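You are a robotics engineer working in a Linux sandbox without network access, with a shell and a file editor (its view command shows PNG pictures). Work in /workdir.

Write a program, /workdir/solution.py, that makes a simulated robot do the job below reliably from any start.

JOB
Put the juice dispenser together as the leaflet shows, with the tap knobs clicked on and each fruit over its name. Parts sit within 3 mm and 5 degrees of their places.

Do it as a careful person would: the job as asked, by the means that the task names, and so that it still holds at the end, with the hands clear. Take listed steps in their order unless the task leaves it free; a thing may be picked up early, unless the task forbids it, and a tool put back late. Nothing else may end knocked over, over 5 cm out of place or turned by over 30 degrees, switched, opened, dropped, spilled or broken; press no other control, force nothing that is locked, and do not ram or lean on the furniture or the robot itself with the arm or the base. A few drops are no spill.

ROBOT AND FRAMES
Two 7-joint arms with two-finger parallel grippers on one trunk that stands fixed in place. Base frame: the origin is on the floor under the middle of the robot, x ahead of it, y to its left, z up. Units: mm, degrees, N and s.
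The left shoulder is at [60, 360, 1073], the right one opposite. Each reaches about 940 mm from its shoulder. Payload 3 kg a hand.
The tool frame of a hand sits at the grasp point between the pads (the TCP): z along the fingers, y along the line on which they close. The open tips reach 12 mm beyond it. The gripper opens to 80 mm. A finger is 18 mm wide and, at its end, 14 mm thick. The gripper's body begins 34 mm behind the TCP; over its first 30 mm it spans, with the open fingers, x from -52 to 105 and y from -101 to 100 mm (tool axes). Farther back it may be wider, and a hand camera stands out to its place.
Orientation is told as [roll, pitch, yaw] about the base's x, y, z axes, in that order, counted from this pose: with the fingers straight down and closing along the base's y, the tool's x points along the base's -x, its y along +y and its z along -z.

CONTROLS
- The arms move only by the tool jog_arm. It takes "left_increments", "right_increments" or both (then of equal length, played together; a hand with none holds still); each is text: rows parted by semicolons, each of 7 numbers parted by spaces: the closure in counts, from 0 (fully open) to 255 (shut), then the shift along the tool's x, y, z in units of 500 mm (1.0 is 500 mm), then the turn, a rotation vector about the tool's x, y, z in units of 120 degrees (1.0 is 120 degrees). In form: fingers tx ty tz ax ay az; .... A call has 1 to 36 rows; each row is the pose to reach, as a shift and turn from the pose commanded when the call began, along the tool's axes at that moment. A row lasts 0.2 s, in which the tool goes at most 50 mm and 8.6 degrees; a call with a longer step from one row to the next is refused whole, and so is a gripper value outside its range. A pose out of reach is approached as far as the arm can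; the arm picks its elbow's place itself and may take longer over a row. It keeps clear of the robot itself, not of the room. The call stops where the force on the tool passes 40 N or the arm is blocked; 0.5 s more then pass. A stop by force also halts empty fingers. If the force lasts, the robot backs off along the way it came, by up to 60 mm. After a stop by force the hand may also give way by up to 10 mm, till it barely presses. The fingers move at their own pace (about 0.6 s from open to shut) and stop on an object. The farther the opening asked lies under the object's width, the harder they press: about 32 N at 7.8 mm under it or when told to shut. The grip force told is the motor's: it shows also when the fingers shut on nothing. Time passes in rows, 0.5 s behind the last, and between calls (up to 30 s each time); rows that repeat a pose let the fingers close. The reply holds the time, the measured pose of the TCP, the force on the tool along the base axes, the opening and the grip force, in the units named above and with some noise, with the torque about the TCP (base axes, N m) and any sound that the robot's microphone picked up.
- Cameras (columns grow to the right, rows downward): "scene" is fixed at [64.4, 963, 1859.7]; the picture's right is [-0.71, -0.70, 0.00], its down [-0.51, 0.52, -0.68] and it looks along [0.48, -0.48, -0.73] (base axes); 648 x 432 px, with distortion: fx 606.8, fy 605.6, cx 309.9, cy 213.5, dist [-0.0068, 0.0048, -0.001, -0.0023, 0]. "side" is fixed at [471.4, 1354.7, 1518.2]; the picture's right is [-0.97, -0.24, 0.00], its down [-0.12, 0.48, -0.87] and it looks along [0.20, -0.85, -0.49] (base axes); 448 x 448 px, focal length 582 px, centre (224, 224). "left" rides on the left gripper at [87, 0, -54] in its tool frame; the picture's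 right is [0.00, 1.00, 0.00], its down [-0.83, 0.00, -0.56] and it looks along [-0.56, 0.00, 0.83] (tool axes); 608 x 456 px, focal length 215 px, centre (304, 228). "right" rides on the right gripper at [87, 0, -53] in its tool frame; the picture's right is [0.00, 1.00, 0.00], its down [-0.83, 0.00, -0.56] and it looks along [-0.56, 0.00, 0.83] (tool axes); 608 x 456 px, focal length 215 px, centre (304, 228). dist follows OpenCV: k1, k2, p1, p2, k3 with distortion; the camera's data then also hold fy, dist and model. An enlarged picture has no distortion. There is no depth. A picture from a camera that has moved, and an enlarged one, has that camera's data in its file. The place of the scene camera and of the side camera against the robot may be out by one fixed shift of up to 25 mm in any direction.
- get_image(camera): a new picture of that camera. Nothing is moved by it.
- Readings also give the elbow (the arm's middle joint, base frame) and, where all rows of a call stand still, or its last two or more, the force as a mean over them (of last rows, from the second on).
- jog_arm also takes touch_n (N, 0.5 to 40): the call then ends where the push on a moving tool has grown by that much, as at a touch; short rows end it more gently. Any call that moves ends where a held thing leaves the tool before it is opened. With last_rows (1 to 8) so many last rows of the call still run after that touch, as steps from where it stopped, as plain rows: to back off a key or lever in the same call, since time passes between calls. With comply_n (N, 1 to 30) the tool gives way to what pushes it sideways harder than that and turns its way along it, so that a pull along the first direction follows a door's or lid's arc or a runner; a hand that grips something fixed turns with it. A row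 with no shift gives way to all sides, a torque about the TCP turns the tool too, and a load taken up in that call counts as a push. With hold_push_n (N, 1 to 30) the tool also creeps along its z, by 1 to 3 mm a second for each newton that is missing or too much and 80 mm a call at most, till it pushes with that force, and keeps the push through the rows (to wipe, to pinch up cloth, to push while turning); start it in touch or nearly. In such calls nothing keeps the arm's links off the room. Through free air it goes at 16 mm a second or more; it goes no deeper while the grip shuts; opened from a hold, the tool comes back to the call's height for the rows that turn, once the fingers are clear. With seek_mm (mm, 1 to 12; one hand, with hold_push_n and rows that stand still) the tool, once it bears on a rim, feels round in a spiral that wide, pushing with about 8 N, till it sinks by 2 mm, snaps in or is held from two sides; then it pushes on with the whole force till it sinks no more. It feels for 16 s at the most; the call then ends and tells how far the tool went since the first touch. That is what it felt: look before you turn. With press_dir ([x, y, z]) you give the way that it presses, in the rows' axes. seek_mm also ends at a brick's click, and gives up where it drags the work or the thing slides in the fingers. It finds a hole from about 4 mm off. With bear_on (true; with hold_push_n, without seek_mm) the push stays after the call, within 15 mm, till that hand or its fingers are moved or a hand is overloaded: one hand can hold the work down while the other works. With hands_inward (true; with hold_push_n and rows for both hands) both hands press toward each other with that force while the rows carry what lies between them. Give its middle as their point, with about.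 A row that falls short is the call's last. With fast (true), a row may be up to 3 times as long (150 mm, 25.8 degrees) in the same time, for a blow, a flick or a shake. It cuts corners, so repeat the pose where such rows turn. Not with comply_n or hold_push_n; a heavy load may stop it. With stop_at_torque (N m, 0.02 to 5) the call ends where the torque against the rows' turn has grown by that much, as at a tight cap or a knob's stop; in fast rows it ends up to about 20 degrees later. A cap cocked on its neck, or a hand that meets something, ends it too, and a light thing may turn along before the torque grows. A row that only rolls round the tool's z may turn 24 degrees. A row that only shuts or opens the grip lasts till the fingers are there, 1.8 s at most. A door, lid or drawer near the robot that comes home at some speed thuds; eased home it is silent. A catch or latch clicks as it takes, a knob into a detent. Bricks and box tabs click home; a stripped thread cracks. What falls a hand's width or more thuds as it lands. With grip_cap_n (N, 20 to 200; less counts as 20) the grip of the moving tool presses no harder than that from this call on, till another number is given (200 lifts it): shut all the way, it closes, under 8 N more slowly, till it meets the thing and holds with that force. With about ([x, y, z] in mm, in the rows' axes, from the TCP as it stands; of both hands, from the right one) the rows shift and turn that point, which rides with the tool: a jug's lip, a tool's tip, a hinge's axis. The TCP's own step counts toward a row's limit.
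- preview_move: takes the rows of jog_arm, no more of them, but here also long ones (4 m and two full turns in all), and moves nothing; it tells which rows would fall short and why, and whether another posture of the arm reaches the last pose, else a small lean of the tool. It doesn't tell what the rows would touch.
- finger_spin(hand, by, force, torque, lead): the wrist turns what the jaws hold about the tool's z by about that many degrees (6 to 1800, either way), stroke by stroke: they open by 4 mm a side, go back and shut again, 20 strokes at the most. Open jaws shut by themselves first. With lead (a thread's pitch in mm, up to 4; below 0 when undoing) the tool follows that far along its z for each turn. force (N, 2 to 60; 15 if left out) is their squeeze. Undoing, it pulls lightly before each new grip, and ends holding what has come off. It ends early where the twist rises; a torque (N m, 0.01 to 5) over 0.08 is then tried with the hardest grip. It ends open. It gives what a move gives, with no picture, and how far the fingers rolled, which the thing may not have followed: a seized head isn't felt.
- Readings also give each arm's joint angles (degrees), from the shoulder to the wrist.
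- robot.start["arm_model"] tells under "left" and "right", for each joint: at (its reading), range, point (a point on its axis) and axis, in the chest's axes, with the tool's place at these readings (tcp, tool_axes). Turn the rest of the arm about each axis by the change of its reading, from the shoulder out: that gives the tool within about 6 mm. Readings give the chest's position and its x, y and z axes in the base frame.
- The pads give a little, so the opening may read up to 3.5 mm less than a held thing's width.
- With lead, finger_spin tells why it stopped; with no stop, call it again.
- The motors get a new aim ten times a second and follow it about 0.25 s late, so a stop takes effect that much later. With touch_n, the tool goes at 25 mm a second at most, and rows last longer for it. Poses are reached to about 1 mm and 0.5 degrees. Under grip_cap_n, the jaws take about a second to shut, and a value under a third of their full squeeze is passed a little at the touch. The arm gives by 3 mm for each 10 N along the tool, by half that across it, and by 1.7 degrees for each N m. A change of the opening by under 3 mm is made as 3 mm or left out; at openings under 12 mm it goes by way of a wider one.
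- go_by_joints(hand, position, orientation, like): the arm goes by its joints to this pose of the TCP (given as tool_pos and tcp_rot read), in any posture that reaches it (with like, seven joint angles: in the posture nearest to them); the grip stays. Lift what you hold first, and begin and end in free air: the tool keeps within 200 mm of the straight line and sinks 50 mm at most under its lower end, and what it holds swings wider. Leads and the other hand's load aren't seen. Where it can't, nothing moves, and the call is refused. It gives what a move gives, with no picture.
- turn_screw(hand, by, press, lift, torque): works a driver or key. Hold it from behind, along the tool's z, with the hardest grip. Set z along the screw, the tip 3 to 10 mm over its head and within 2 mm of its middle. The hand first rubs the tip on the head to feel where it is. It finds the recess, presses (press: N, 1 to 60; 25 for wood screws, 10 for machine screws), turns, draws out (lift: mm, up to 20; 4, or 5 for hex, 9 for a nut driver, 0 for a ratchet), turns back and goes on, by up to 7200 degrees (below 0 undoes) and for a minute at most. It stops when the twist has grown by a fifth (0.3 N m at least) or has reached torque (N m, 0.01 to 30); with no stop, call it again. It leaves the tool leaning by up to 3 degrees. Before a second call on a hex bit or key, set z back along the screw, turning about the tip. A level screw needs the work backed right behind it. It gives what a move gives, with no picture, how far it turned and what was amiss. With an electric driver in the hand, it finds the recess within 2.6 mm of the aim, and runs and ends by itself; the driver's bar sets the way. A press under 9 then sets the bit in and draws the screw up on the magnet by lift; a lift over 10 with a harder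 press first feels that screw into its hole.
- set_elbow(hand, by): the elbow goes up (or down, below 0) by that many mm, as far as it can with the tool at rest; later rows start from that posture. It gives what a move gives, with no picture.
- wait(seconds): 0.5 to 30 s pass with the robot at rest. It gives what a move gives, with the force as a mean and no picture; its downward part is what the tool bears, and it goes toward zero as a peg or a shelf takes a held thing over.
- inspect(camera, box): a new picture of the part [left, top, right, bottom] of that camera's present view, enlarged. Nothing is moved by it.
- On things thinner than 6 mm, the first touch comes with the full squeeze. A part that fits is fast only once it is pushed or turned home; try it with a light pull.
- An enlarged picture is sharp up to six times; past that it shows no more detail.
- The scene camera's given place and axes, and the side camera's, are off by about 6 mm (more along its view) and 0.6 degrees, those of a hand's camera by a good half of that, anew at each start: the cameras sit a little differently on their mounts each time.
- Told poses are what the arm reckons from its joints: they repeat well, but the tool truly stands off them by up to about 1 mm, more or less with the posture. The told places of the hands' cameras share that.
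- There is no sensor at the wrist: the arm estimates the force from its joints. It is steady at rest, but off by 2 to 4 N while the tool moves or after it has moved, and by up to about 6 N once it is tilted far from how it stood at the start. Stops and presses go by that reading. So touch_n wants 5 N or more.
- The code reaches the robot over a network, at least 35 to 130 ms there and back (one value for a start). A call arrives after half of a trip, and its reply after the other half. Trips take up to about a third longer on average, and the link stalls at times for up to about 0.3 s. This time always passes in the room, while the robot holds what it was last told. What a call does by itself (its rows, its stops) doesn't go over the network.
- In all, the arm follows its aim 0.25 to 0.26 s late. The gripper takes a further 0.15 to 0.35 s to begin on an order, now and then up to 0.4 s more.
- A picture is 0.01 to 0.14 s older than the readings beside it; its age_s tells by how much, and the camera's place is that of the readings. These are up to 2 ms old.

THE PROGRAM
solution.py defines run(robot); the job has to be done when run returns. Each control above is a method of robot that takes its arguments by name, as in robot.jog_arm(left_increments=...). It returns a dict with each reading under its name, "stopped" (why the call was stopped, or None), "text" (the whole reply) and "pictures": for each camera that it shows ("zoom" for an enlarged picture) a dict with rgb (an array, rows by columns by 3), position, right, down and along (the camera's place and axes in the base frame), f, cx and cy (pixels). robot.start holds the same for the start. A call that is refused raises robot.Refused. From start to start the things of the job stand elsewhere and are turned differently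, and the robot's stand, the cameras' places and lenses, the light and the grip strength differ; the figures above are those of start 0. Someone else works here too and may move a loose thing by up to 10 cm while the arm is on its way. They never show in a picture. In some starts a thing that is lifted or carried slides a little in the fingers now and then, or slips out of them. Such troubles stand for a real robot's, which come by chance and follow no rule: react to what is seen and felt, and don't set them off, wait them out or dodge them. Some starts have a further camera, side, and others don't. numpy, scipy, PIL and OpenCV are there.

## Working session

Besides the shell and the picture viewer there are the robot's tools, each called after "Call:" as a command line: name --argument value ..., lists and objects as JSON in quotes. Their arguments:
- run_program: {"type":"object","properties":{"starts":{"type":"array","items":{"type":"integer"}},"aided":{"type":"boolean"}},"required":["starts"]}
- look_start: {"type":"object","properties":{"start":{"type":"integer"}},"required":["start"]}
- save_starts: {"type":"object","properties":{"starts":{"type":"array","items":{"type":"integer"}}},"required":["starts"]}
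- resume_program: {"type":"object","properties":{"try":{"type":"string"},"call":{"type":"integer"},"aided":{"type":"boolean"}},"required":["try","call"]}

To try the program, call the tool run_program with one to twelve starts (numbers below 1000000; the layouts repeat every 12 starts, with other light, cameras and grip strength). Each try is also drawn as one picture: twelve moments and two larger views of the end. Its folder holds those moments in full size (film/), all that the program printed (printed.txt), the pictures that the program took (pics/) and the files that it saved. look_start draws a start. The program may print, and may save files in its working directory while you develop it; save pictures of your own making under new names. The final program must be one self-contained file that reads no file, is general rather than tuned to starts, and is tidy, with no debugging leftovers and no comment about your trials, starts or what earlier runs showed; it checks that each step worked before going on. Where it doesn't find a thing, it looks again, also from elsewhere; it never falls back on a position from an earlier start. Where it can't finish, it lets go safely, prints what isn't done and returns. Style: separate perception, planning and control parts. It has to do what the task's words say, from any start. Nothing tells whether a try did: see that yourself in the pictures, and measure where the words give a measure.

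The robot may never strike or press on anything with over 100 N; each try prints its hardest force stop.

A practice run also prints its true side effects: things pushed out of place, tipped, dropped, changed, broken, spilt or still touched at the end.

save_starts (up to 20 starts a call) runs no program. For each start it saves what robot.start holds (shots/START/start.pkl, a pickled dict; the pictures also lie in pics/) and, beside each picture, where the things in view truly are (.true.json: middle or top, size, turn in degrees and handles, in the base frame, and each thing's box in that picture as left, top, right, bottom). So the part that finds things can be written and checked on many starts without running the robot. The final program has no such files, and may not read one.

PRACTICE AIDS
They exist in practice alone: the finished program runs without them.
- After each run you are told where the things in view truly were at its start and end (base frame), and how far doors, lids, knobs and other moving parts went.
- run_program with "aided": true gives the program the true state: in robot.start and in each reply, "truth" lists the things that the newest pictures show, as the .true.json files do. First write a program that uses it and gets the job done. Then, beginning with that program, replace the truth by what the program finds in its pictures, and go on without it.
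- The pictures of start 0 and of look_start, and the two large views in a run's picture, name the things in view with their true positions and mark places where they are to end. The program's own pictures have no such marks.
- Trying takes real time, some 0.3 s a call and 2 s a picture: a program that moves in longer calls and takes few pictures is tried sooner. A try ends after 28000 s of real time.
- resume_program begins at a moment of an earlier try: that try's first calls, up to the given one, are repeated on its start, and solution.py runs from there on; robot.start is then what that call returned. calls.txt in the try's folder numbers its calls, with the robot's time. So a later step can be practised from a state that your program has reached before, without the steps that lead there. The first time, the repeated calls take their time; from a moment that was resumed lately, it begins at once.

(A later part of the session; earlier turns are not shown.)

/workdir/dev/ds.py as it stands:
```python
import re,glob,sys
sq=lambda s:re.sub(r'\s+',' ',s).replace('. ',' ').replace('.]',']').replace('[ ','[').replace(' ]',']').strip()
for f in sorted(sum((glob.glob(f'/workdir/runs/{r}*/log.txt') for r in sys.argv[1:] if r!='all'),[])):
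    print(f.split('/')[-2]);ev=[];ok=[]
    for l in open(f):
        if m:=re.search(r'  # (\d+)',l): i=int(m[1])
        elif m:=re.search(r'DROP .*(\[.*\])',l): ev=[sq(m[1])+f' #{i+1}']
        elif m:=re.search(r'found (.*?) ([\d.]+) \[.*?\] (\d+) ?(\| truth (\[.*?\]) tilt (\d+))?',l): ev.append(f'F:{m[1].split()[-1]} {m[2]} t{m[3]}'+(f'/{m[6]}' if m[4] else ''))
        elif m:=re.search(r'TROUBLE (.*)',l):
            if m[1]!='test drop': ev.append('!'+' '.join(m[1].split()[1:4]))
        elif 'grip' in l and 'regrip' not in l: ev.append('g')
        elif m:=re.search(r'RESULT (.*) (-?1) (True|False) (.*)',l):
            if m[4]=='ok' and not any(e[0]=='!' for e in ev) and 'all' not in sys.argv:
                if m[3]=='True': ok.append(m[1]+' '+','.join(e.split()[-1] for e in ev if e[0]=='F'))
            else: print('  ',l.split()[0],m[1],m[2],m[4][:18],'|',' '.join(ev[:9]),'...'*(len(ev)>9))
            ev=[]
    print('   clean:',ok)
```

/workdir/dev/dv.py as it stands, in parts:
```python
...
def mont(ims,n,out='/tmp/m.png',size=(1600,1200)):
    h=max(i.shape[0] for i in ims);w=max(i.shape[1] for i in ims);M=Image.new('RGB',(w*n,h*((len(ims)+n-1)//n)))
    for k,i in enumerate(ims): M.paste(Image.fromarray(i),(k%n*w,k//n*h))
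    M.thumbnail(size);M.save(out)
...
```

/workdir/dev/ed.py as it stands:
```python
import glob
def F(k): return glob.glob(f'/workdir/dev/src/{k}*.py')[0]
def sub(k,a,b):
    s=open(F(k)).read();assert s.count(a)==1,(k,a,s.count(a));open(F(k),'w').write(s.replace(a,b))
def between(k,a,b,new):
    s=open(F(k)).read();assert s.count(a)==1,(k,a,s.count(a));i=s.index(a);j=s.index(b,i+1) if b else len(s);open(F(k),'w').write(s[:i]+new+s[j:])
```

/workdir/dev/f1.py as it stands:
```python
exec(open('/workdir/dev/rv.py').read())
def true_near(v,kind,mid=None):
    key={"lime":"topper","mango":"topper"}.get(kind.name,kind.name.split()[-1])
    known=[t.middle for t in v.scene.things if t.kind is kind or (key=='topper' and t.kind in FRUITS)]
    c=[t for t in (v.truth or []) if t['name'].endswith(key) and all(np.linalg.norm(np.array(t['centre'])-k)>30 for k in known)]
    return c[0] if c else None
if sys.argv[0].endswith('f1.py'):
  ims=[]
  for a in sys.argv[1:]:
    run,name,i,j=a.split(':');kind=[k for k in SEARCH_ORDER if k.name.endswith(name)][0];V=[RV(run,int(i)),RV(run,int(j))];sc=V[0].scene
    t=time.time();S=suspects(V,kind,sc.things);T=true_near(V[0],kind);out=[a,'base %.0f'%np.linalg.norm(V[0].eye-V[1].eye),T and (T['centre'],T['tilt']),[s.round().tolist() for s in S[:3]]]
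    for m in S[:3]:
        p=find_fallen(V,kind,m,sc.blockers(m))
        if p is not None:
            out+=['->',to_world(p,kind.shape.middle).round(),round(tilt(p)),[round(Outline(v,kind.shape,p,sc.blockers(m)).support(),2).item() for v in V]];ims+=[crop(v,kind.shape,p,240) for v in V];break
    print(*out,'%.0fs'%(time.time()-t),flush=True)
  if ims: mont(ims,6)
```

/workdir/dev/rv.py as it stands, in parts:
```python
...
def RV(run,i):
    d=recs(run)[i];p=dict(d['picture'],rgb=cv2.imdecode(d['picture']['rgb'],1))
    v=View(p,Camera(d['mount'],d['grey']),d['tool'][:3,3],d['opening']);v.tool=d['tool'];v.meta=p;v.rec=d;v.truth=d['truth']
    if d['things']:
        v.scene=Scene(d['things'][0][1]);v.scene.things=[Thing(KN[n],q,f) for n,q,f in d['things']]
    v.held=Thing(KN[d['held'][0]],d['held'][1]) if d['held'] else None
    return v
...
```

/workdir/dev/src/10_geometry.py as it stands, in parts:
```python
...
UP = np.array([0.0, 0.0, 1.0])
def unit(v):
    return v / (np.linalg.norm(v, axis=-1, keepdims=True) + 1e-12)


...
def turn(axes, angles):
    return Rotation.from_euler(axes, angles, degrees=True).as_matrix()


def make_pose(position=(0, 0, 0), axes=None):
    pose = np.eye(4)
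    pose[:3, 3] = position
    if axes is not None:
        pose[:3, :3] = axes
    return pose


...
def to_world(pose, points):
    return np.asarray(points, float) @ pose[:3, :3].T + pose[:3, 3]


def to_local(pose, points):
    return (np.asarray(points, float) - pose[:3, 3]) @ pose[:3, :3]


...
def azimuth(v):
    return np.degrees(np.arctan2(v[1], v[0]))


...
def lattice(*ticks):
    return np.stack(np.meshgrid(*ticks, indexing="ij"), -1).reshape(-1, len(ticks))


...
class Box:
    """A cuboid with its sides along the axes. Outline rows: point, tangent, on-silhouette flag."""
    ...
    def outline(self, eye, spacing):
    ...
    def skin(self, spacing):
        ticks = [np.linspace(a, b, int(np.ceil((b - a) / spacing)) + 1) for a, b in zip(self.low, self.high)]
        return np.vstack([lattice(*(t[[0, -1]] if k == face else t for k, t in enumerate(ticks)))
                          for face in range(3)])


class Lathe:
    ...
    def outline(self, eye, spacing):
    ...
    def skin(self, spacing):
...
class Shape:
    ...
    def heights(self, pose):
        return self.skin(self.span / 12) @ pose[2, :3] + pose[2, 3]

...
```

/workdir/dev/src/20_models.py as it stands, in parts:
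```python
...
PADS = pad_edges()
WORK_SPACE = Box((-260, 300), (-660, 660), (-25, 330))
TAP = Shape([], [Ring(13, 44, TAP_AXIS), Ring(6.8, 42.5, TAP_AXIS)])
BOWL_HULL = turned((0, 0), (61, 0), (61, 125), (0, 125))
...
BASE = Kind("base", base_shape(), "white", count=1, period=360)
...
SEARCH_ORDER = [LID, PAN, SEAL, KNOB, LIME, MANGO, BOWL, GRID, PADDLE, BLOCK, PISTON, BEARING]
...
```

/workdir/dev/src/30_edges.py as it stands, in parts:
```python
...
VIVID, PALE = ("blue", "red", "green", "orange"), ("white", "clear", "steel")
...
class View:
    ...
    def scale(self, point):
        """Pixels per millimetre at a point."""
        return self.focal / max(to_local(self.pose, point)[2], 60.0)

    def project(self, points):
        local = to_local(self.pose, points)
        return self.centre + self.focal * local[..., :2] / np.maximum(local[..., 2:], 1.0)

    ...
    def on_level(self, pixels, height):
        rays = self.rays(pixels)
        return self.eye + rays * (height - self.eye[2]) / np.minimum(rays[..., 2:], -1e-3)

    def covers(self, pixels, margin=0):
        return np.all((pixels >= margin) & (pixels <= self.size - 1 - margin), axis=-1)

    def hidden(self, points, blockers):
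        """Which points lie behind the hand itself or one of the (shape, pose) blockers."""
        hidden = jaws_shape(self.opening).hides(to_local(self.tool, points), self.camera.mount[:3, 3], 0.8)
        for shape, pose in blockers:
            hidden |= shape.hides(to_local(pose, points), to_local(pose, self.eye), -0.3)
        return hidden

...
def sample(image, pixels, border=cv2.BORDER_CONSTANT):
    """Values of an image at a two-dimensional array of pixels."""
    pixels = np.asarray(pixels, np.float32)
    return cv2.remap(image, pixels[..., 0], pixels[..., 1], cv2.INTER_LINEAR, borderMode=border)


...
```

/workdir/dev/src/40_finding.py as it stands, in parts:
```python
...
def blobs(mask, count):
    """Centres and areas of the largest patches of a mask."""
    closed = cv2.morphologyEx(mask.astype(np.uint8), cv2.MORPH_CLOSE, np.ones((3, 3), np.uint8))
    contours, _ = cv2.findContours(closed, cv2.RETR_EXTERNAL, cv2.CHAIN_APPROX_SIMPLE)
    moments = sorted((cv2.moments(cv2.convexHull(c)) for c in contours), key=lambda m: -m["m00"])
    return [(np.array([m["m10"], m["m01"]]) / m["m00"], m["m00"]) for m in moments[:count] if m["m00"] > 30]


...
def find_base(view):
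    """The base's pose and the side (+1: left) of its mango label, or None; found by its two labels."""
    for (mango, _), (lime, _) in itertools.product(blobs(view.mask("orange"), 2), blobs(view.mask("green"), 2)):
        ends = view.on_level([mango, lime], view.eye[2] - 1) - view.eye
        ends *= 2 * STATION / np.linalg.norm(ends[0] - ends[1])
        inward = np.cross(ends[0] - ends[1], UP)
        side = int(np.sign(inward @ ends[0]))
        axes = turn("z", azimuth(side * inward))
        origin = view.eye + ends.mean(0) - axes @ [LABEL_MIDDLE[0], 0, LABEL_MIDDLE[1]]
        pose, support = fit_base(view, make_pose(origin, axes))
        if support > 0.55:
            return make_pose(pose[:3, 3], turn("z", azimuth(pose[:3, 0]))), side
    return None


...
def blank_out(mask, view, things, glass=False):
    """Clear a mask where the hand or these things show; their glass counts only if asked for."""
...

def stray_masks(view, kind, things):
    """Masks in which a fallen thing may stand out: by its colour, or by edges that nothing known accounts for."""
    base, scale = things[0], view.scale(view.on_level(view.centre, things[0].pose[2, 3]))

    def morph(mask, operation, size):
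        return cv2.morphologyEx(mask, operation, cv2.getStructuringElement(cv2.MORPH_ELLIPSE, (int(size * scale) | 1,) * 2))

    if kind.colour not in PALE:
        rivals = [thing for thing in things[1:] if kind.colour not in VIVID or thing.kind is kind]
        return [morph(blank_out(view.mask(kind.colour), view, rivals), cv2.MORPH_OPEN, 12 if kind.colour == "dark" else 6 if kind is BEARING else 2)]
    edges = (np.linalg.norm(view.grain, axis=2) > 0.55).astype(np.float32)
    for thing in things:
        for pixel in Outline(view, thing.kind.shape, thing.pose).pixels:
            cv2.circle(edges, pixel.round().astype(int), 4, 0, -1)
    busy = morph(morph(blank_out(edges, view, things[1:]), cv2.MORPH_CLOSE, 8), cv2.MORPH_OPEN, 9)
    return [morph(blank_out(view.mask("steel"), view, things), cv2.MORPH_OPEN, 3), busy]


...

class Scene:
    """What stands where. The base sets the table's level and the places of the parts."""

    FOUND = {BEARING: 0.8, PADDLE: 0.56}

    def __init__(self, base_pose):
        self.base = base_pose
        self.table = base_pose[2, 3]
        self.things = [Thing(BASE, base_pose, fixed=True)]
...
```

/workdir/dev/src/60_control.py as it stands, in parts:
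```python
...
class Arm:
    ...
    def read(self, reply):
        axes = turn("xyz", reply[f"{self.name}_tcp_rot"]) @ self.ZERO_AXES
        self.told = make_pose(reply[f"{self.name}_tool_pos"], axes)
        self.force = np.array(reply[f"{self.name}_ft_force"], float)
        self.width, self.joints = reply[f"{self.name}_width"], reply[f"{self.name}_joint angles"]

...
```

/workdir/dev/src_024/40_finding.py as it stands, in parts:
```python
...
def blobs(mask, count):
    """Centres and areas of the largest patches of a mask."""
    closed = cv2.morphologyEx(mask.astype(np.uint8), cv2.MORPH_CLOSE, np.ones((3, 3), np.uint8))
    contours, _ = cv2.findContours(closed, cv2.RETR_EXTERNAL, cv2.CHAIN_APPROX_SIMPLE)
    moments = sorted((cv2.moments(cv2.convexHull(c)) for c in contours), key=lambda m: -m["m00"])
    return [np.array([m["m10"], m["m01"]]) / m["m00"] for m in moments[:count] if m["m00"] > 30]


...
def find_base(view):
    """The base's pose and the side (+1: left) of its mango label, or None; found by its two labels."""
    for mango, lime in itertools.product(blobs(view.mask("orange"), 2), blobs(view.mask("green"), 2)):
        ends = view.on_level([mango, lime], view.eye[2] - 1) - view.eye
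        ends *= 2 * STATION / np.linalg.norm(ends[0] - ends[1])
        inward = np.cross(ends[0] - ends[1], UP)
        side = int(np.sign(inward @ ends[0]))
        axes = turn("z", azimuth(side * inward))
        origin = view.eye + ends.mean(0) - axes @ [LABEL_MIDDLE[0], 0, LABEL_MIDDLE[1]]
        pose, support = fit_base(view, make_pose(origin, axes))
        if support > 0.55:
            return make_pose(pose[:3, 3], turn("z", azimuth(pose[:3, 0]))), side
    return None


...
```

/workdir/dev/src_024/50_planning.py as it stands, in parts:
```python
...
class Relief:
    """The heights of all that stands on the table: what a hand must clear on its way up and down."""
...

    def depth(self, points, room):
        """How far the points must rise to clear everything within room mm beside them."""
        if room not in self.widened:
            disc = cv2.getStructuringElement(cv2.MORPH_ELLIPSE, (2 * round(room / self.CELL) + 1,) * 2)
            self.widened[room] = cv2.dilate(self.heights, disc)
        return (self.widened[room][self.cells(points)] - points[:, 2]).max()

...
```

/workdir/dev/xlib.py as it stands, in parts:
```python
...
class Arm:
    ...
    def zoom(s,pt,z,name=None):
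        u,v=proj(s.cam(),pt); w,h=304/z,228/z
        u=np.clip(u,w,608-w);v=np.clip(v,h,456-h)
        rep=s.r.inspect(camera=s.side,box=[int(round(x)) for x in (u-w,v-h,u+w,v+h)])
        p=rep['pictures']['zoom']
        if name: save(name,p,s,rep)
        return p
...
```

View /workdir/runs/026_start24/film.png

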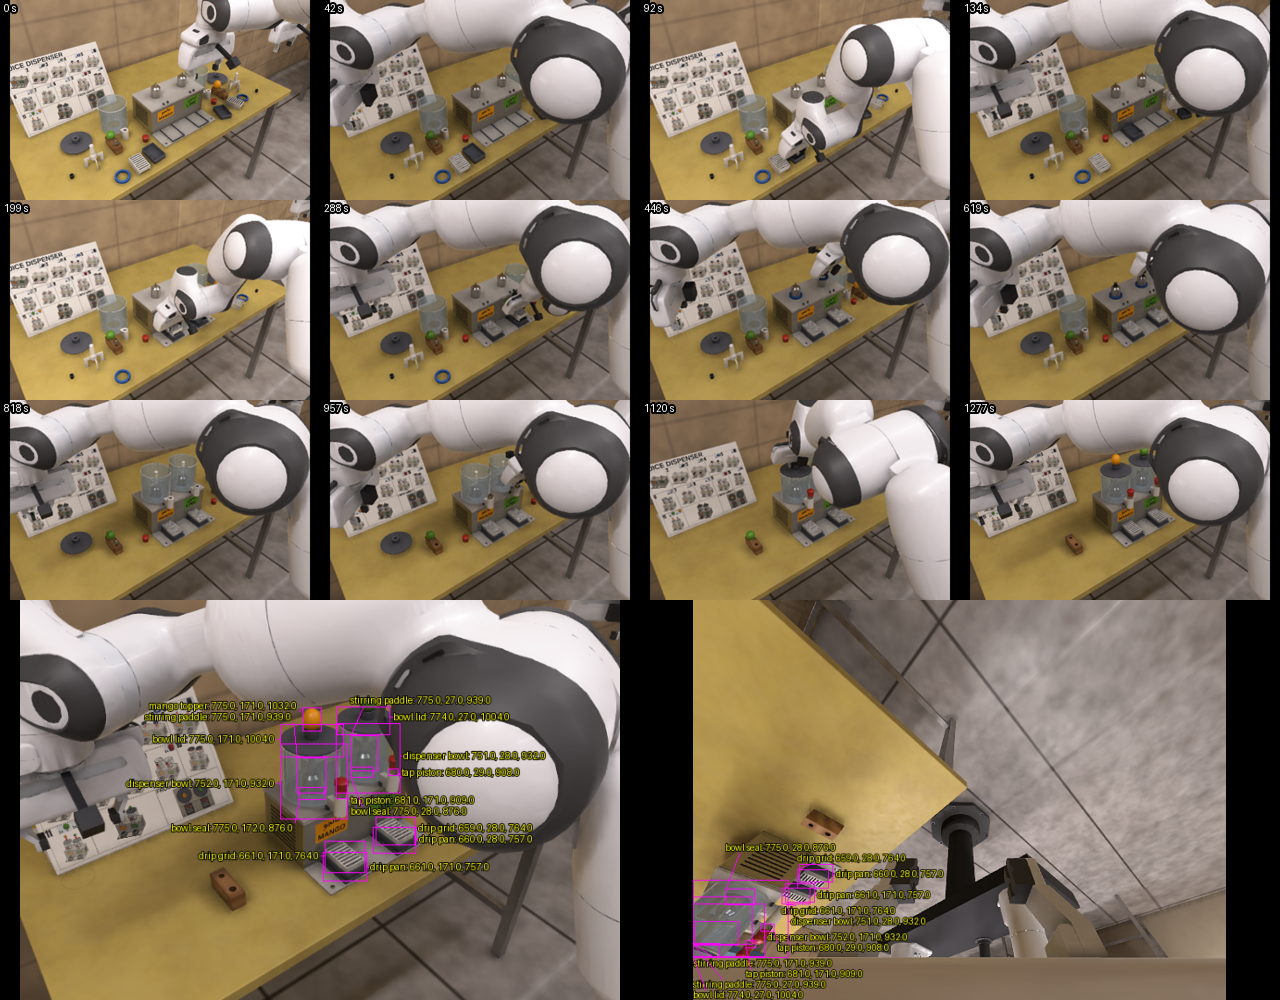

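```bash
cd /workdir; ls runs/026_start31 runs/026_start31/pics | tail -40; grep -n "" runs/026_start31/calls.txt | tail -50 | cut -c1-160
```

```text
556_zoom.json
556_zoom.png
557_zoom.json
557_zoom.png
568_zoom.json
568_zoom.png
571_zoom.json
571_zoom.png
574_zoom.json
574_zoom.png
582_zoom.json
582_zoom.png
585_zoom.json
585_zoom.png
586_zoom.json
586_zoom.png
598_zoom.json
598_zoom.png
602_zoom.json
602_zoom.png
606_zoom.json
606_zoom.png
614_zoom.json
614_zoom.png
624_zoom.json
624_zoom.png
629_zoom.json
629_zoom.png
631_zoom.json
631_zoom.png
640_zoom.json
640_zoom.png
650_zoom.json
650_zoom.png
657_zoom.json
657_zoom.png
659_zoom.json
659_zoom.png
671_zoom.json
671_zoom.png
573:573 990.2 s jog_arm
574:574 990.4 s preview_move
575:575 996.0 s jog_arm
576:576 996.8 s jog_arm
577:577 996.9 s inspect
578:578 998.6 s jog_arm
579:579 998.7 s inspect
580:580 999.9 s jog_arm
581:581 1000.9 s jog_arm
582:582 1001.9 s jog_arm
583:583 1003.7 s jog_arm
584:584 1005.3 s jog_arm
585:585 1006.4 s jog_arm
586:586 1012.1 s jog_arm
587:587 1013.1 s jog_arm
588:588 1013.2 s inspect
589:589 1015.1 s jog_arm
590:590 1016.1 s jog_arm
591:591 1017.2 s jog_arm
592:592 1019.0 s jog_arm
593:593 1020.6 s jog_arm
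594:594 1021.8 s jog_arm
595:595 1023.2 s jog_arm
596:596 1024.9 s jog_arm
597:597 1026.3 s jog_arm
598:598 1026.4 s inspect
599:599 1034.2 s jog_arm
600:600 1037.4 s jog_arm
601:601 1037.6 s preview_move
602:602 1043.2 s jog_arm
603:603 1046.7 s jog_arm
604:604 1046.8 s inspect
605:605 1048.5 s jog_arm
606:606 1048.6 s inspect
607:607 1049.7 s jog_arm
608:608 1050.8 s jog_arm
609:609 1051.8 s jog_arm
610:610 1054.5 s jog_arm
611:611 1056.1 s jog_arm
612:612 1057.5 s jog_arm
613:613 1060.9 s jog_arm
614:614 1062.6 s jog_arm
615:615 1064.0 s jog_arm
616:616 1064.2 s preview_move
617:617 1066.2 s jog_arm
618:618 1066.4 s inspect
619:619 1068.6 s jog_arm
620:620 1070.0 s jog_arm
621:621 1075.2 s jog_arm
622:622 1077.2 s jog_arm
```

```bash
cd /workdir && python3 - <<'E'
import glob,re
n=0
for f in sorted(glob.glob('runs/0*/log.txt')):
    if '025_' in f: continue
    L=open(f).read().split('\n');cur=None;out=[]
    steps=sum('=====' in l for l in L)
    for i,l in enumerate(L):
        if '=====' in l: cur=l.split('=====')[1].strip()
        if 'left the tool' in l and '!' in l:
            nxt=[re.sub(r'\s+',' ',x)[:110] for x in L[i+1:i+60] if 'found' in x][:1]
            out.append((l.split()[0],cur,nxt))
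    if steps>8: n+=1
    for o in out: print(f.split('/')[1],*o)
print(n)
E
ls shots | head -30
```

```text
014_start0 301 seal 1 []
014_start2 400 seal -1 []
014_start7 288 seal 1 []
015_start7 248 None []
016_start7 251 None []
018_start7 306 seal []
018_start7 334 seal []
022_start13 935 lid -1 []
022_start16 320 seal -1 []
022_start18 485 bearing -1 []
022_start18 604 bowl -1 []
022_start22 281 seal 1 []
022_start23 94 drip pan 1 []
022_start23 212 drip grid 1 []
022_start23 329 drip grid -1 []
024_start22 272 seal 1 [' 281 found seal 0.8 [611. 354. 746.] 0 | truth [-0.3 0. 0.4] tilt 0 yaw -91.0']
024_start22 274 seal 1 [' 281 found seal 0.8 [611. 354. 746.] 0 | truth [-0.3 0. 0.4] tilt 0 yaw -91.0']
024_start22 416 seal -1 []
20
0
1
10
11
2
3
4
5
6
7
8
9
```

```bash
cd /workdir && python3 - <<'E'
exec(open('dev/rv.py').read())
import glob
ims=[cv2.imread(f)[:,:,::-1].copy() for s in range(0,20) for f in glob.glob(f'shots/{s}/pics/*scene.png')[:1]]
ims=[im[60:400,0:600] for im in ims[:12]]
fs=sorted(glob.glob('runs/026_start31/pics/*zoom.png'))[-1]
ims.append(cv2.imread(fs)[:,:,::-1].copy())
mont(ims,4,size=(1500,1100))
E
```

```text
(no output)
```

View /tmp/m.png

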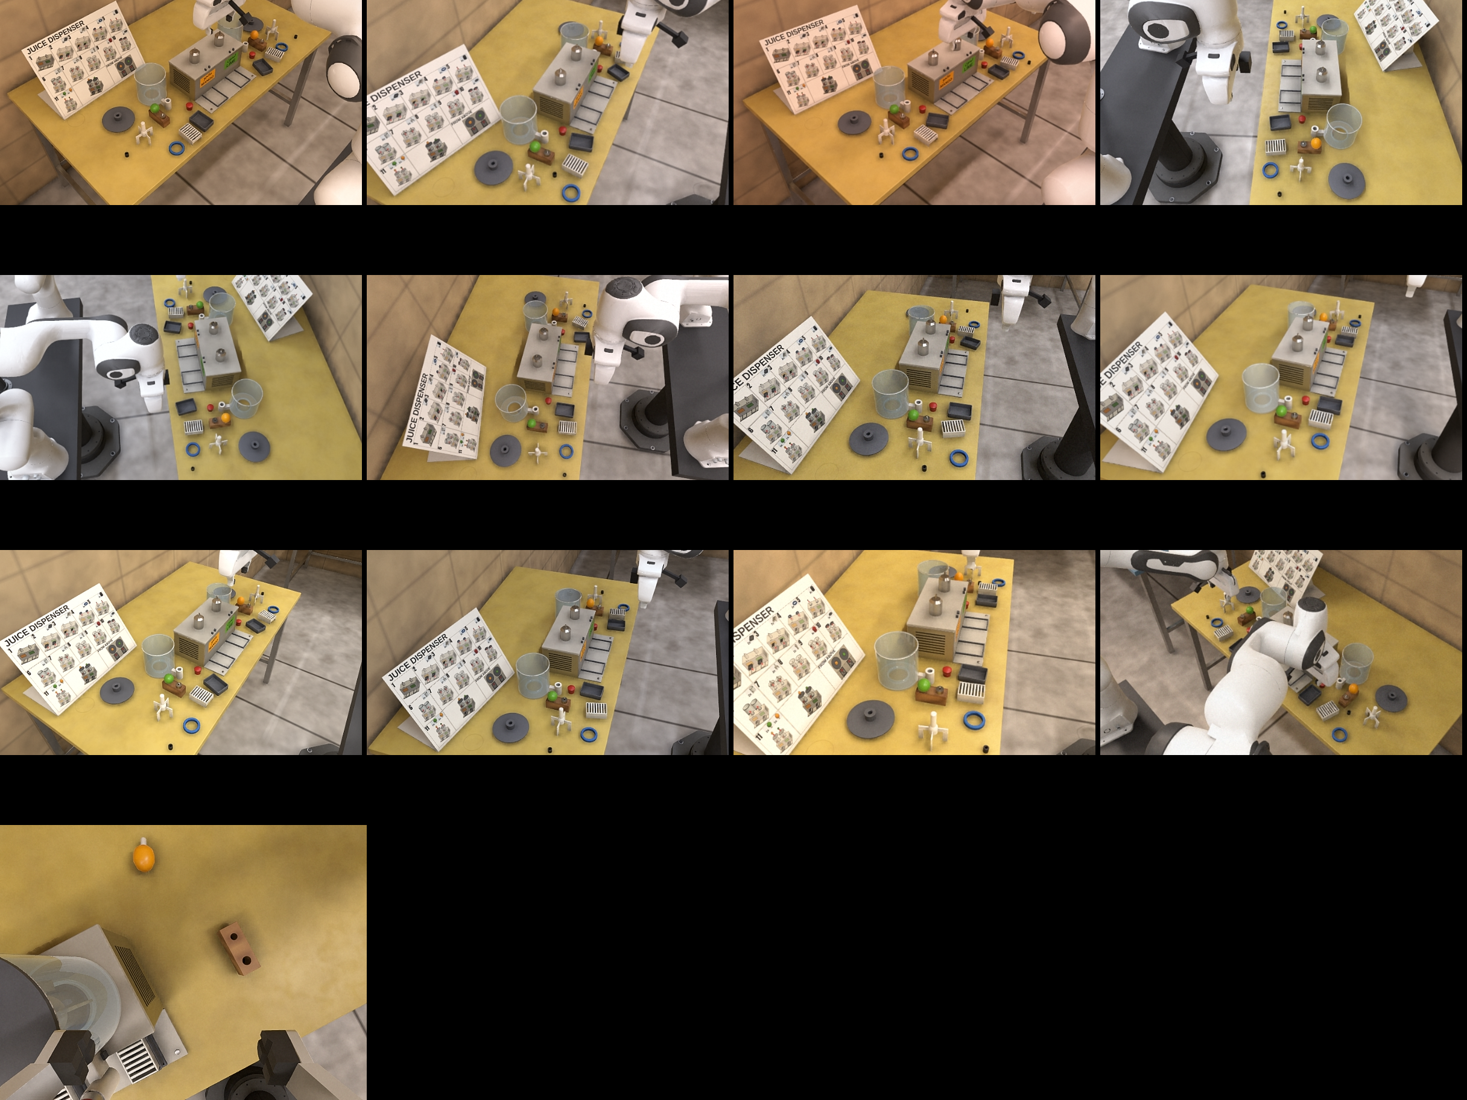

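```bash
cd /workdir && python3 dev/ds.py 025 | cut -c1-230; cat dev/dv.py; cat dev/p2.py; cat dev/res.py
```

```text
025_start12
   170 drip pan -1 FAILED no hand can |  
   610 seal -1 FAILED not found i | [-74 -245 135] #49 
   784 bearing -1 FAILED no hand can | [-64 -268 118] #69 F:knob 1.0 t0 F:bearing 0.86 t90/90 
   926 paddle 1 FAILED no hand can | [-5 94 366] #76 F:paddle 0.78 t110/111 
   1007 piston 1 FAILED not found i | [-87 142 204] #83 
   1069 lid 1 FAILED not found i | [-1 72 311] #92 
   clean: ['drip pan t180/7', 'drip grid t180/140,t90/90,t0,t90/90,t90/90', 'bearing t90/90,t0/156']
025_start14
   164 drip pan 1 ok | [-157 137 50] #17 F:pan 0.83 t0/7 !lies otherwise than g 
   204 drip pan -1 FAILED no hand can | [-156 -137 60] #26 F:pan 0.9 t180/7 
   664 bearing -1 FAILED no hand can | [-123 -245 107] #57 F:bearing 0.9 t90/90 
   784 bowl -1 FAILED not found i | [36 -214 330] #64 
   1359 paddle 1 FAILED the paddle  | [-48 281 181] #73 F:paddle 0.79 t110/111 !fingers met something !fingers met something g F:paddle 0.74 t110/111 g F:paddle 0.8 t110/111 g ...
   1759 knob 1 ok | [-144 191 148] #132 F:knob 0.94 t86 g F:knob 0.63 t180 !is no longer F:knob 0.65 t0 !is no longer F:knob 0.66 t0 !lies otherwise than ...
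   1844 lid 1 ok | g !slipped out of F:lid 0.99 t0/0 g !slipped out of F:lid 0.98 t0/0 g 
   2019 mango 1 ok | [-18 -281 126] #181 F:mango 0.88 t93/84 !lies otherwise than g F:mango 0.98 t93/84 g 
   clean: ['drip grid t0/0', 'seal t0/0,t0', 'bearing t0/0']
025_start16
   193 drip pan 1 FAILED no hand can | [-152 45 56] #18 F:pan 0.71 t90/0 !lies otherwise than !lies otherwise than 
   531 drip pan -1 FAILED no hand can | [-167 -154 57] #26 F:pan 0.79 t180/0 g F:pan 0.94 t90/90 !have been moved F:pan 1.0 t90/0 !lies otherwise than g !left arm does ...
   798 bearing 1 FAILED not found i | [-11 220 176] #58 F:grid 0.86 t0/0 
   835 bearing -1 FAILED no hand can | [-122 -346 72] #67 F:bearing 0.82 t90/90 
   1050 bowl 1 FAILED not found i | [-0 130 307] #71 !left arm was !left arm was !left arm was F:bowl 0.81 t0/0 !left arm was !left arm was !left arm was !left arm was ...
   1253 knob -1 FAILED not found i | [-66 -234 108] #121 F:knob 1.0 t0 
   1385 lime -1 FAILED not found i | [-5 34 302] #138 
   clean: ['bowl t0/0,t0/0', 'lid t0/0']
025_start17
   224 drip pan 1 FAILED no hand can | [-151 45 56] #17 F:pan 0.86 t90/0 !lies otherwise than !lies otherwise than 
   697 drip pan -1 ok | [-176 -155 56] #25 F:pan 0.85 t180/0 g F:pan 0.78 t90/90 F:pan 1.0 t90/90 F:paddle 0.78 t0/0 g F:pan 1.0 t90/90 g ...
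   921 seal 1 ok | !is no longer F:seal 0.97 t0/0 g g 
   1137 bearing -1 FAILED no hand can |  
   1291 paddle 1 FAILED no hand can | [-36 253 243] #94 F:paddle 0.73 t110/111 F:bearing 0.94 t0/0 
   1550 piston -1 FAILED not found i | [-93 -95 239] #106 
   1617 knob 1 FAILED not found i | [-91 102 237] #115 
   1668 lid 1 FAILED not found i | [33 248 264] #124 
   1771 lime -1 FAILED no hand can | [-18 289 186] #140 F:lime 0.66 t93 
   clean: ['drip grid t0/0', 'bearing t0/0', 'bowl t0/0', 'piston t0/0', 'lid t0/0']
025_start19
   267 drip pan -1 FAILED not found i | [-151 -45 56] #24 
   423 seal 1 FAILED not found i | [-45 150 225] #41 
   649 bearing 1 ok | [-18 301 153] #55 F:bearing 0.82 t90/90 g !sits too badly F:bearing 0.86 t90/90 g 
   1043 knob -1 FAILED not found i | [-75 -161 190] #96 
   clean: ['drip pan t0/0', 'drip grid t0/0', 'bearing t0/0', 'paddle t0/0', 'lime t0']
025_start21
   370 drip pan 1 FAILED no hand can | [-151 72 56] #17 F:pan 0.66 t90/0 g !left arm does !left arm does F:pan 0.91 t90/0 g !fingers did not F:pan 0.78 t180/0 ...
   370 drip pan -1 FAILED no hand can |  
   669 bearing 1 FAILED not found i | [-8 118 229] #47 
   768 bearing -1 ok | g !slipped out of F:bearing 1.0 t0/0 g 
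   2353 bowl 1 FAILED the bowl wo | g !does not go F:bowl 0.84 t0/0 !is no longer F:bowl 0.92 t0/0 g !does not go F:bowl 0.85 t0/0 g ...
   2534 piston -1 FAILED not found i | [-86 -142 204] #208 F:knob 1.0 t0 
   2670 lime -1 FAILED not found i | [-4 -1 315] #223 
   clean: ['seal t0/0']
import sys,pickle,glob,json,time,os
os.environ['OMP_NUM_THREADS']='1'
from PIL import Image
for f in sorted(glob.glob('/workdir/dev/src/*.py')): exec(compile(open(f).read(),f,'exec'))
np.set_printoptions(precision=2,suppress=True,linewidth=190)
def ld(n):
    d=pickle.load(open(n+'.pkl','rb'));d['rgb']=np.array(Image.open(n+'.png').convert('RGB'));return d
def LV(n,cam):
    p=ld(n);v=View(p,cam,p['tcp'],p['width']);v.truth=p.get('truth');v.meta=p;return v
def draw(v,items,k=1,blockers=()):
    im=cv2.resize(np.clip(v.rgb,0,255).astype(np.uint8),None,fx=k,fy=k,interpolation=cv2.INTER_CUBIC)
    for sh,pose in items:
        o=Outline(v,sh,pose,blockers)
        for p,f in zip(o.pixels,o.outer): cv2.circle(im,(int(round(((p[0]+.5)*k-.5)*8)),int(round(((p[1]+.5)*k-.5)*8))),7,(255,0,255) if f else (0,255,255),-1,cv2.LINE_AA,3)
    return im
def mont(ims,n,out='/tmp/m.png',size=(1600,1200)):
    h=max(i.shape[0] for i in ims);w=max(i.shape[1] for i in ims);M=Image.new('RGB',(w*n,h*((len(ims)+n-1)//n)))
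    for k,i in enumerate(ims): M.paste(Image.fromarray(i),(k%n*w,k//n*h))
    M.thumbnail(size);M.save(out)
Y0={s:0 if s in(1,2,4,10) else 200 if s==7 else 100 for s in range(12)}
def six(p,ref=np.eye(4),frame=None):
    d=difference(p,ref,ref if frame is None else frame);d[3:]=np.degrees(d[3:]);return d
exec(open('/workdir/dev/p1.py').read())
rng=np.random.default_rng(int(sys.argv[1]));N=int(sys.argv[2])
def upto(s,kind,st):
    sc=scene_of(s)
    for k,t in STEPS:
        th=max([x for x in sc.of(k) if not x.fixed],key=lambda x:t*x.pose[1,3]);sc.things.remove(th)
        if (k,t)==(kind,st): return sc,th
        sc.things.append(Thing(k,sc.seat(k,t),True))
for name in sys.argv[3:]:
  kind=[k for k in SEARCH_ORDER if k.name.endswith(name)][0]
  for i in range(N):
    s=rng.integers(12);st=1 if kind is MANGO else -1 if kind is LIME else rng.choice([1,-1]);sc,th=upto(s,kind,st);R=Relief(sc)
    rests=[r for r in kind.rests if tilt(r)>10];rest=rests[i%len(rests)]
    while 1:
        xy=[rng.uniform(-190,80),st*rng.uniform(150,450),0];yaw=rng.uniform(0,360)
        pose=make_pose(to_world(sc.base,xy),turn('z',yaw))@rest
        if R.depth(to_world(pose,kind.shape.skin(6)),20)<1: break
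    t=time.time();T=Thing(kind,pose);sc.things.append(T);out=[]
    for n in range(5):
        M=Planner(sc,kind,T).plan(T.pose,sc.seat(kind,st))
        if not M: out.append('NONE');break
        m=M[0];out.append(f"[{m.side} h{kind.holds.index(m.hold)} {m.pick.stance[3]:.0f}/{m.pick.stance[4]:.0f}>{m.place.stance[3]:.0f}/{m.place.stance[4]:.0f} t{tilt(m.goal.pose):.0f} c{m.cost:.0f}]")
        if not m.goal.onward: break
        T.pose=m.goal.pose
    print(name,s,st,np.round(xy[:2]),'tilt %.0f az %.0f'%(tilt(pose),azimuth(pose[:3,2])),*out,'%.0fs'%(time.time()-t),flush=True)
# res.py RUN VIEW body.py : build a solution that restores the job's state at that view, then runs trial(job)
import sys,pickle,re,subprocess,numpy as np
run,iv,body=sys.argv[1],int(sys.argv[2]),sys.argv[3]
R=[]
with open(f'/workdir/runs/{run}/views.pkl','rb') as f:
    try:
        while 1: R.append(pickle.load(f))
    except Exception: pass
L=open(f'/workdir/runs/{run}/log.txt').read()
bases={int(m[1]):([float(x) for x in m[2].split()],float(m[3]),[float(x) for x in m[4].split()]) for m in re.finditer(r' base (-?1) \[(.*?)\] (\S+) \[(.*?)\]',L)}
mounts={s:next(d['mount'] for d in R[::-1] if np.allclose(d['grey'],b[2],atol=.02)).tolist() for s,b in bases.items()}
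d=R[iv]
st=dict(things=[(n,p.tolist(),f) for n,p,f in d['things']],bases=bases,mounts=mounts,held=d['held'] and (d['held'][0],d['held'][1].tolist()))
open('/tmp/res_.py','w').write(f'''
STATE = {st!r}
def run(robot):
    robot = Recorder(robot); job = Job(robot); robot.job = job
    KN = {{k.name: k for k in SEARCH_ORDER + [BASE]}}
    job.scene = Scene(np.array(STATE["things"][0][1]))
    job.scene.things = [Thing(KN[n], np.array(p), f) for n, p, f in STATE["things"]]
    for s, arm in job.arms.items():
        xyz, yaw, grey = STATE["bases"][s]
        arm.camera = Camera(np.array(STATE["mounts"][s]), np.array(grey)); arm.opening = arm.width
        arm.correction = job.scene.base @ inverse(make_pose(xyz, turn("z", yaw)))
    trial(job)
'''+open(body).read())
subprocess.run(['python3','/workdir/build.py','/tmp/res_.py'])
pics=[l.split()[0] for l in open(f'/workdir/runs/{run}/calls.txt') if 'inspect' in l or 'get_image' in l]
print('view',iv,'is call',pics[iv])
```

```bash
cd /workdir && python3 - <<'E'
exec(open('dev/ed.py').read())
between('40','def stray_masks(','class Scene:','''class Sketches:
    """Coarse pictures of a thing in all attitudes to the line of sight: its edges, and its body against its surround."""

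    CELLS, RANGE, STEP = 30, 350.0, 15

    def __init__(self, kind):
        self.kind, shape = kind, kind.shape
        self.cell = 2 * np.linalg.norm(shape.skin(3) - shape.middle, axis=1).max() / (self.CELLS - 5)
        attitudes, sketches = [], []
        for lean in range(0, 91 if kind.two_way else 181, self.STEP):
            spins = max(round(kind.period / self.STEP * np.sin(np.radians(lean))), 1)
            for axes in turn("zy", lattice(np.arange(spins) * kind.period / spins, [lean])):
                pose = make_pose(self.RANGE * UP - axes @ shape.middle, axes)
                rows = shape.outline(to_local(pose, np.zeros(3)), self.cell / 2)
                for roll in turn("z", np.arange(0, 360, self.STEP)[:, None]):
                    attitudes.append(roll @ axes)
                    sketches.append(self.draw(make_pose(axes=roll) @ pose, rows))
        self.attitudes, self.sketches = np.array(attitudes), np.array(sketches, np.float32)

    def draw(self, pose, rows):
        def cells(points):
            points = to_world(pose, points)
            return points[:, :2] / points[:, 2:] * self.RANGE / self.cell + self.CELLS / 2

        sketch = np.zeros((self.CELLS, self.CELLS, 3))
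        places = cells(rows[:, :3])
        angles = 2 * np.radians(azimuth((cells(rows[:, :3] + 0.05 * rows[:, 3:6]) - places).T) + 90)
        weights = 0.4 + 0.6 * rows[:, 6:]
        weights /= np.sqrt(weights.sum() * 6 * self.CELLS)
        np.add.at(sketch, tuple(places.astype(int).T), weights * np.c_[np.cos(angles), np.sin(angles), 0 * angles])
        body = np.zeros((self.CELLS, self.CELLS))
        body[tuple(cells(self.kind.shape.skin(0.8 * self.cell)).astype(int).T)] = 1
        surround = cv2.dilate(body, np.ones((5, 5))) - body
        sketch[..., 2] = (0.3 if self.kind.colour in PALE else 0.8) * (body / body.sum() - surround / surround.sum())
        return sketch.ravel()

    def match(self, view, points):
        """For each point, the best merit of a thing with its middle there; for each attitude, its best merit and pose."""
        grain = cv2.GaussianBlur(view.grain, (0, 0), 0.75 * self.cell * view.scale(points.mean(0)))
        image = np.dstack([grain / (np.linalg.norm(grain, axis=2, keepdims=True) + 0.15), view.mask(self.kind.colour)])
        sights = unit(points - view.eye)
        downs = unit(np.cross(sights, view.pose[:3, 0]))
        frames = np.stack([np.cross(downs, sights), downs, sights], 1)
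        offsets = self.cell * (lattice(*[np.arange(self.CELLS) + 0.5] * 2) - self.CELLS / 2)
        merits = np.zeros((len(points), len(self.sketches)), np.float32)
        for some in np.array_split(np.arange(len(points)), len(points) // 500 + 1):
            patches = sample(image, view.project(points[some, None] + offsets @ frames[some, :2]))
            merits[some] = patches.reshape(len(some), -1) @ self.sketches.T
        return merits, frames

    def suspects(self, view, surface, things, count):
        """The likeliest places for a fallen thing's middle, over the points of the surface on which it may lie."""
        shape = self.kind.shape
        points = surface + UP * (min(shape.high - shape.low) + shape.span) / 5
        mask = blank_out(view.mask(self.kind.colour), view, [thing for thing in things if thing.kind is self.kind], True)
        mask = cv2.blur(mask, (int(shape.span * view.scale(points.mean(0))) | 1,) * 2)
        points = points[view.covers(view.project(points))]
        points = points[mask[tuple(view.project(points).round().astype(int).T[::-1])] > 0.06]
        points = points[~view.hidden(points, [(BASE.shape, things[0].pose)])]
        merits = self.match(view, points)[0].max(1) if len(points) else np.zeros(1)
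        suspects = []
        while len(suspects) < count and merits.max() > 0.3:
            log("  suspect", round(merits.max(), 2), np.round(points[merits.argmax()]))  # DEV
            self.last = getattr(self, "last", []) + [round(float(merits.max()), 2)]  # DEV
            suspects.append(points[merits.argmax()])
            merits[np.linalg.norm(np.cross(points - view.eye, unit(suspects[-1] - view.eye)), axis=1) < shape.span / 2] = 0
        return suspects

    def poses(self, view, middle, count):
        """The few poses near a point, unlike one another, at which the thing agrees best with the picture."""
        ticks = self.cell * np.arange(-6, 7)
        points = middle + lattice(ticks, ticks) @ view.pose[:3, :2].T
        points = np.vstack([view.eye + share * (points - view.eye) for share in (0.92, 1, 1.08)])
        merits, frames = self.match(view, points)
        places, merits, poses = merits.argmax(0), merits.max(0), []
        for _ in range(count):
            best = merits.argmax()
            axes = frames[places[best]].T @ self.attitudes[best]
            poses.append(make_pose(points[places[best]] - axes @ self.kind.shape.middle, axes))
            merits -= 0.08 * (self.attitudes[:, :, 2] @ self.attitudes[best, :, 2] > 0.9)
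            merits[best] = -np.inf
        return poses


''')
sub('20','WORK_SPACE = Box((-260, 300), (-660, 660), (-25, 330))\n','')
sub('40','''    """Centres and areas of the largest patches of a mask."""''','''    """Centres of the largest patches of a mask."""''')
sub('40','''[(np.array([m["m10"], m["m01"]]) / m["m00"], m["m00"]) for m''','''[np.array([m["m10"], m["m01"]]) / m["m00"] for m''')
sub('40','for (mango, _), (lime, _) in','for mango, lime in')
sub('50','''    def depth(self, points, room):''','''    def surface(self, spot, reach, spacing):
        """Points on top of everything around a spot."""
        points = spot + lattice(*[np.arange(-reach, reach, spacing)] * 2, [0])
        return np.c_[points[:, :2], self.heights[self.cells(points)]]

    def depth(self, points, room):''')
E
cat > dev/f2.py <<'E'
exec(open('/workdir/dev/f1.py').read())
CASES='''12:seal:49 12:bearing:69 12:paddle:76 12:piston:83 12:lid:92 14:pan:26 14:bearing:57 14:bowl:64 14:paddle:73 14:knob:132 14:mango:181 16:pan:18 16:pan:26 16:bearing:58 16:bearing:67 16:knob:121 16:lime:138 17:pan:17 17:paddle:94 17:piston:106 17:knob:115 17:lid:124 17:lime:140 19:pan:24 19:seal:41 19:knob:96 21:bearing:47 21:piston:208 21:lime:223'''.split()
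SK=functools.lru_cache(None)(Sketches)
if sys.argv[0].endswith('f2.py'):
  ims=[]
  for a in CASES:
    s,name,i=a.split(':')
    if sys.argv[1:] and name not in sys.argv[1:]: continue
    kind=[k for k in SEARCH_ORDER if k.name.endswith(name)][0];t=time.time();sk=SK(kind);t1=time.time()-t
    v=RV('025_start'+s,int(i));sc=v.scene;T=true_near(v,kind);t=time.time();sk.last=[]
    S=sk.suspects(v,Relief(sc).surface(v.on_level(v.centre,sc.table),300,1.3*sk.cell),sc.things,4)
    im=v.meta['rgb'].copy()
    for k,p in enumerate(S):
        c=v.project(p).astype(int);r=int(kind.shape.span*.65*v.scale(p));cv2.circle(im,tuple(c.tolist()),r,(255,0,255) if k==0 else (0,255,255),2-min(k,1));cv2.putText(im,str(k),(int(c[0])+r,int(c[1])),0,.8,(0,0,255),2)
    cv2.putText(im,a,(4,24),0,.9,(255,255,255),2);ims.append(im)
    print(a,sk.last,T and [round(float(np.linalg.norm(p-T['centre']))) for p in S],len(sk.sketches),'%.0f %.1fs'%(t1,time.time()-t),flush=True)
  mont(ims,6 if len(ims)>12 else 3,size=(1900,1400))
E
python3 dev/f2.py
```

```text
12:seal:49 [1.17, 0.44, 0.43, 0.35] [15, 33, 30, 48] 168 0 0.2s
12:bearing:69 [1.33, 1.22, 1.08, 0.85] [1, 44, 217, 206] 168 0 1.2s
12:paddle:76 [0.61, 0.55, 0.55, 0.55] [329, 300, 314, 274] 1152 0 0.5s
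12:piston:83 [0.61, 0.6, 0.6, 0.59] [124, 146, 125, 99] 312 0 1.0s
12:lid:92 [0.63, 0.6, 0.6, 0.59] [278, 359, 283, 270] 312 0 0.3s
14:pan:26 [1.67, 1.47, 1.01, 1.01] [6, 235, 98, 177] 2208 1 0.7s
14:bearing:57 [1.12, 0.97, 0.9, 0.88] [1, 137, 105, 241] 168 0 1.4s
14:bowl:64 [0.56, 0.49, 0.44, 0.42] [237, 122, 304, 306] 4416 1 0.3s
14:paddle:73 [0.63, 0.51, 0.47, 0.42] [310, 316, 36, 267] 1152 0 0.2s
14:knob:132 [1.38, 0.78, 0.34] None 312 0 0.1s
14:mango:181 [] [] 312 0 0.1s
16:pan:18 [1.42, 1.04, 1.04, 0.98] [4, 158, 155, 47] 2208 0 0.5s
16:pan:26 [1.7, 1.27, 0.98, 0.98] [10, 262, 239, 112] 2208 0 0.5s
16:bearing:58 [1.23, 1.11, 1.02, 0.91] [31, 4, 198, 211] 168 0 1.1s
16:bearing:67 [1.12, 1.1, 0.78, 0.78] [562, 447, 463, 527] 168 0 0.7s
16:knob:121 [1.49, 0.39, 0.38, 0.31] None 312 0 0.2s
16:lime:138 [] None 312 0 0.1s
17:pan:17 [1.38, 1.0, 0.98, 0.97] [3, 49, 183, 159] 2208 0 0.5s
17:paddle:94 [0.63, 0.51, 0.5, 0.46] [11, 149, 177, 164] 1152 0 0.3s
17:piston:106 [0.68, 0.67, 0.62, 0.62] None 312 0 1.4s
17:knob:115 [1.33, 0.54, 0.43, 0.36] None 312 0 0.2s
17:lid:124 [1.14, 0.74, 0.44, 0.44] [10, 124, 195, 70] 312 0 0.2s
17:lime:140 [1.1] None 312 0 0.1s
19:pan:24 [1.56, 1.52, 0.97, 0.95] [5, 161, 183, 145] 2208 0 0.5s
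19:seal:41 [1.25, 0.42, 0.35, 0.34] [14, 35, 39, 29] 168 0 0.1s
19:knob:96 [] None 312 0 0.1s
21:bearing:47 [1.59, 1.21, 0.96, 0.95] [3, 187, 167, 173] 168 0 1.0s
21:piston:208 [0.63, 0.6, 0.59, 0.56] None 312 0 1.2s
21:lime:223 [1.36] None 312 0 0.1s
```

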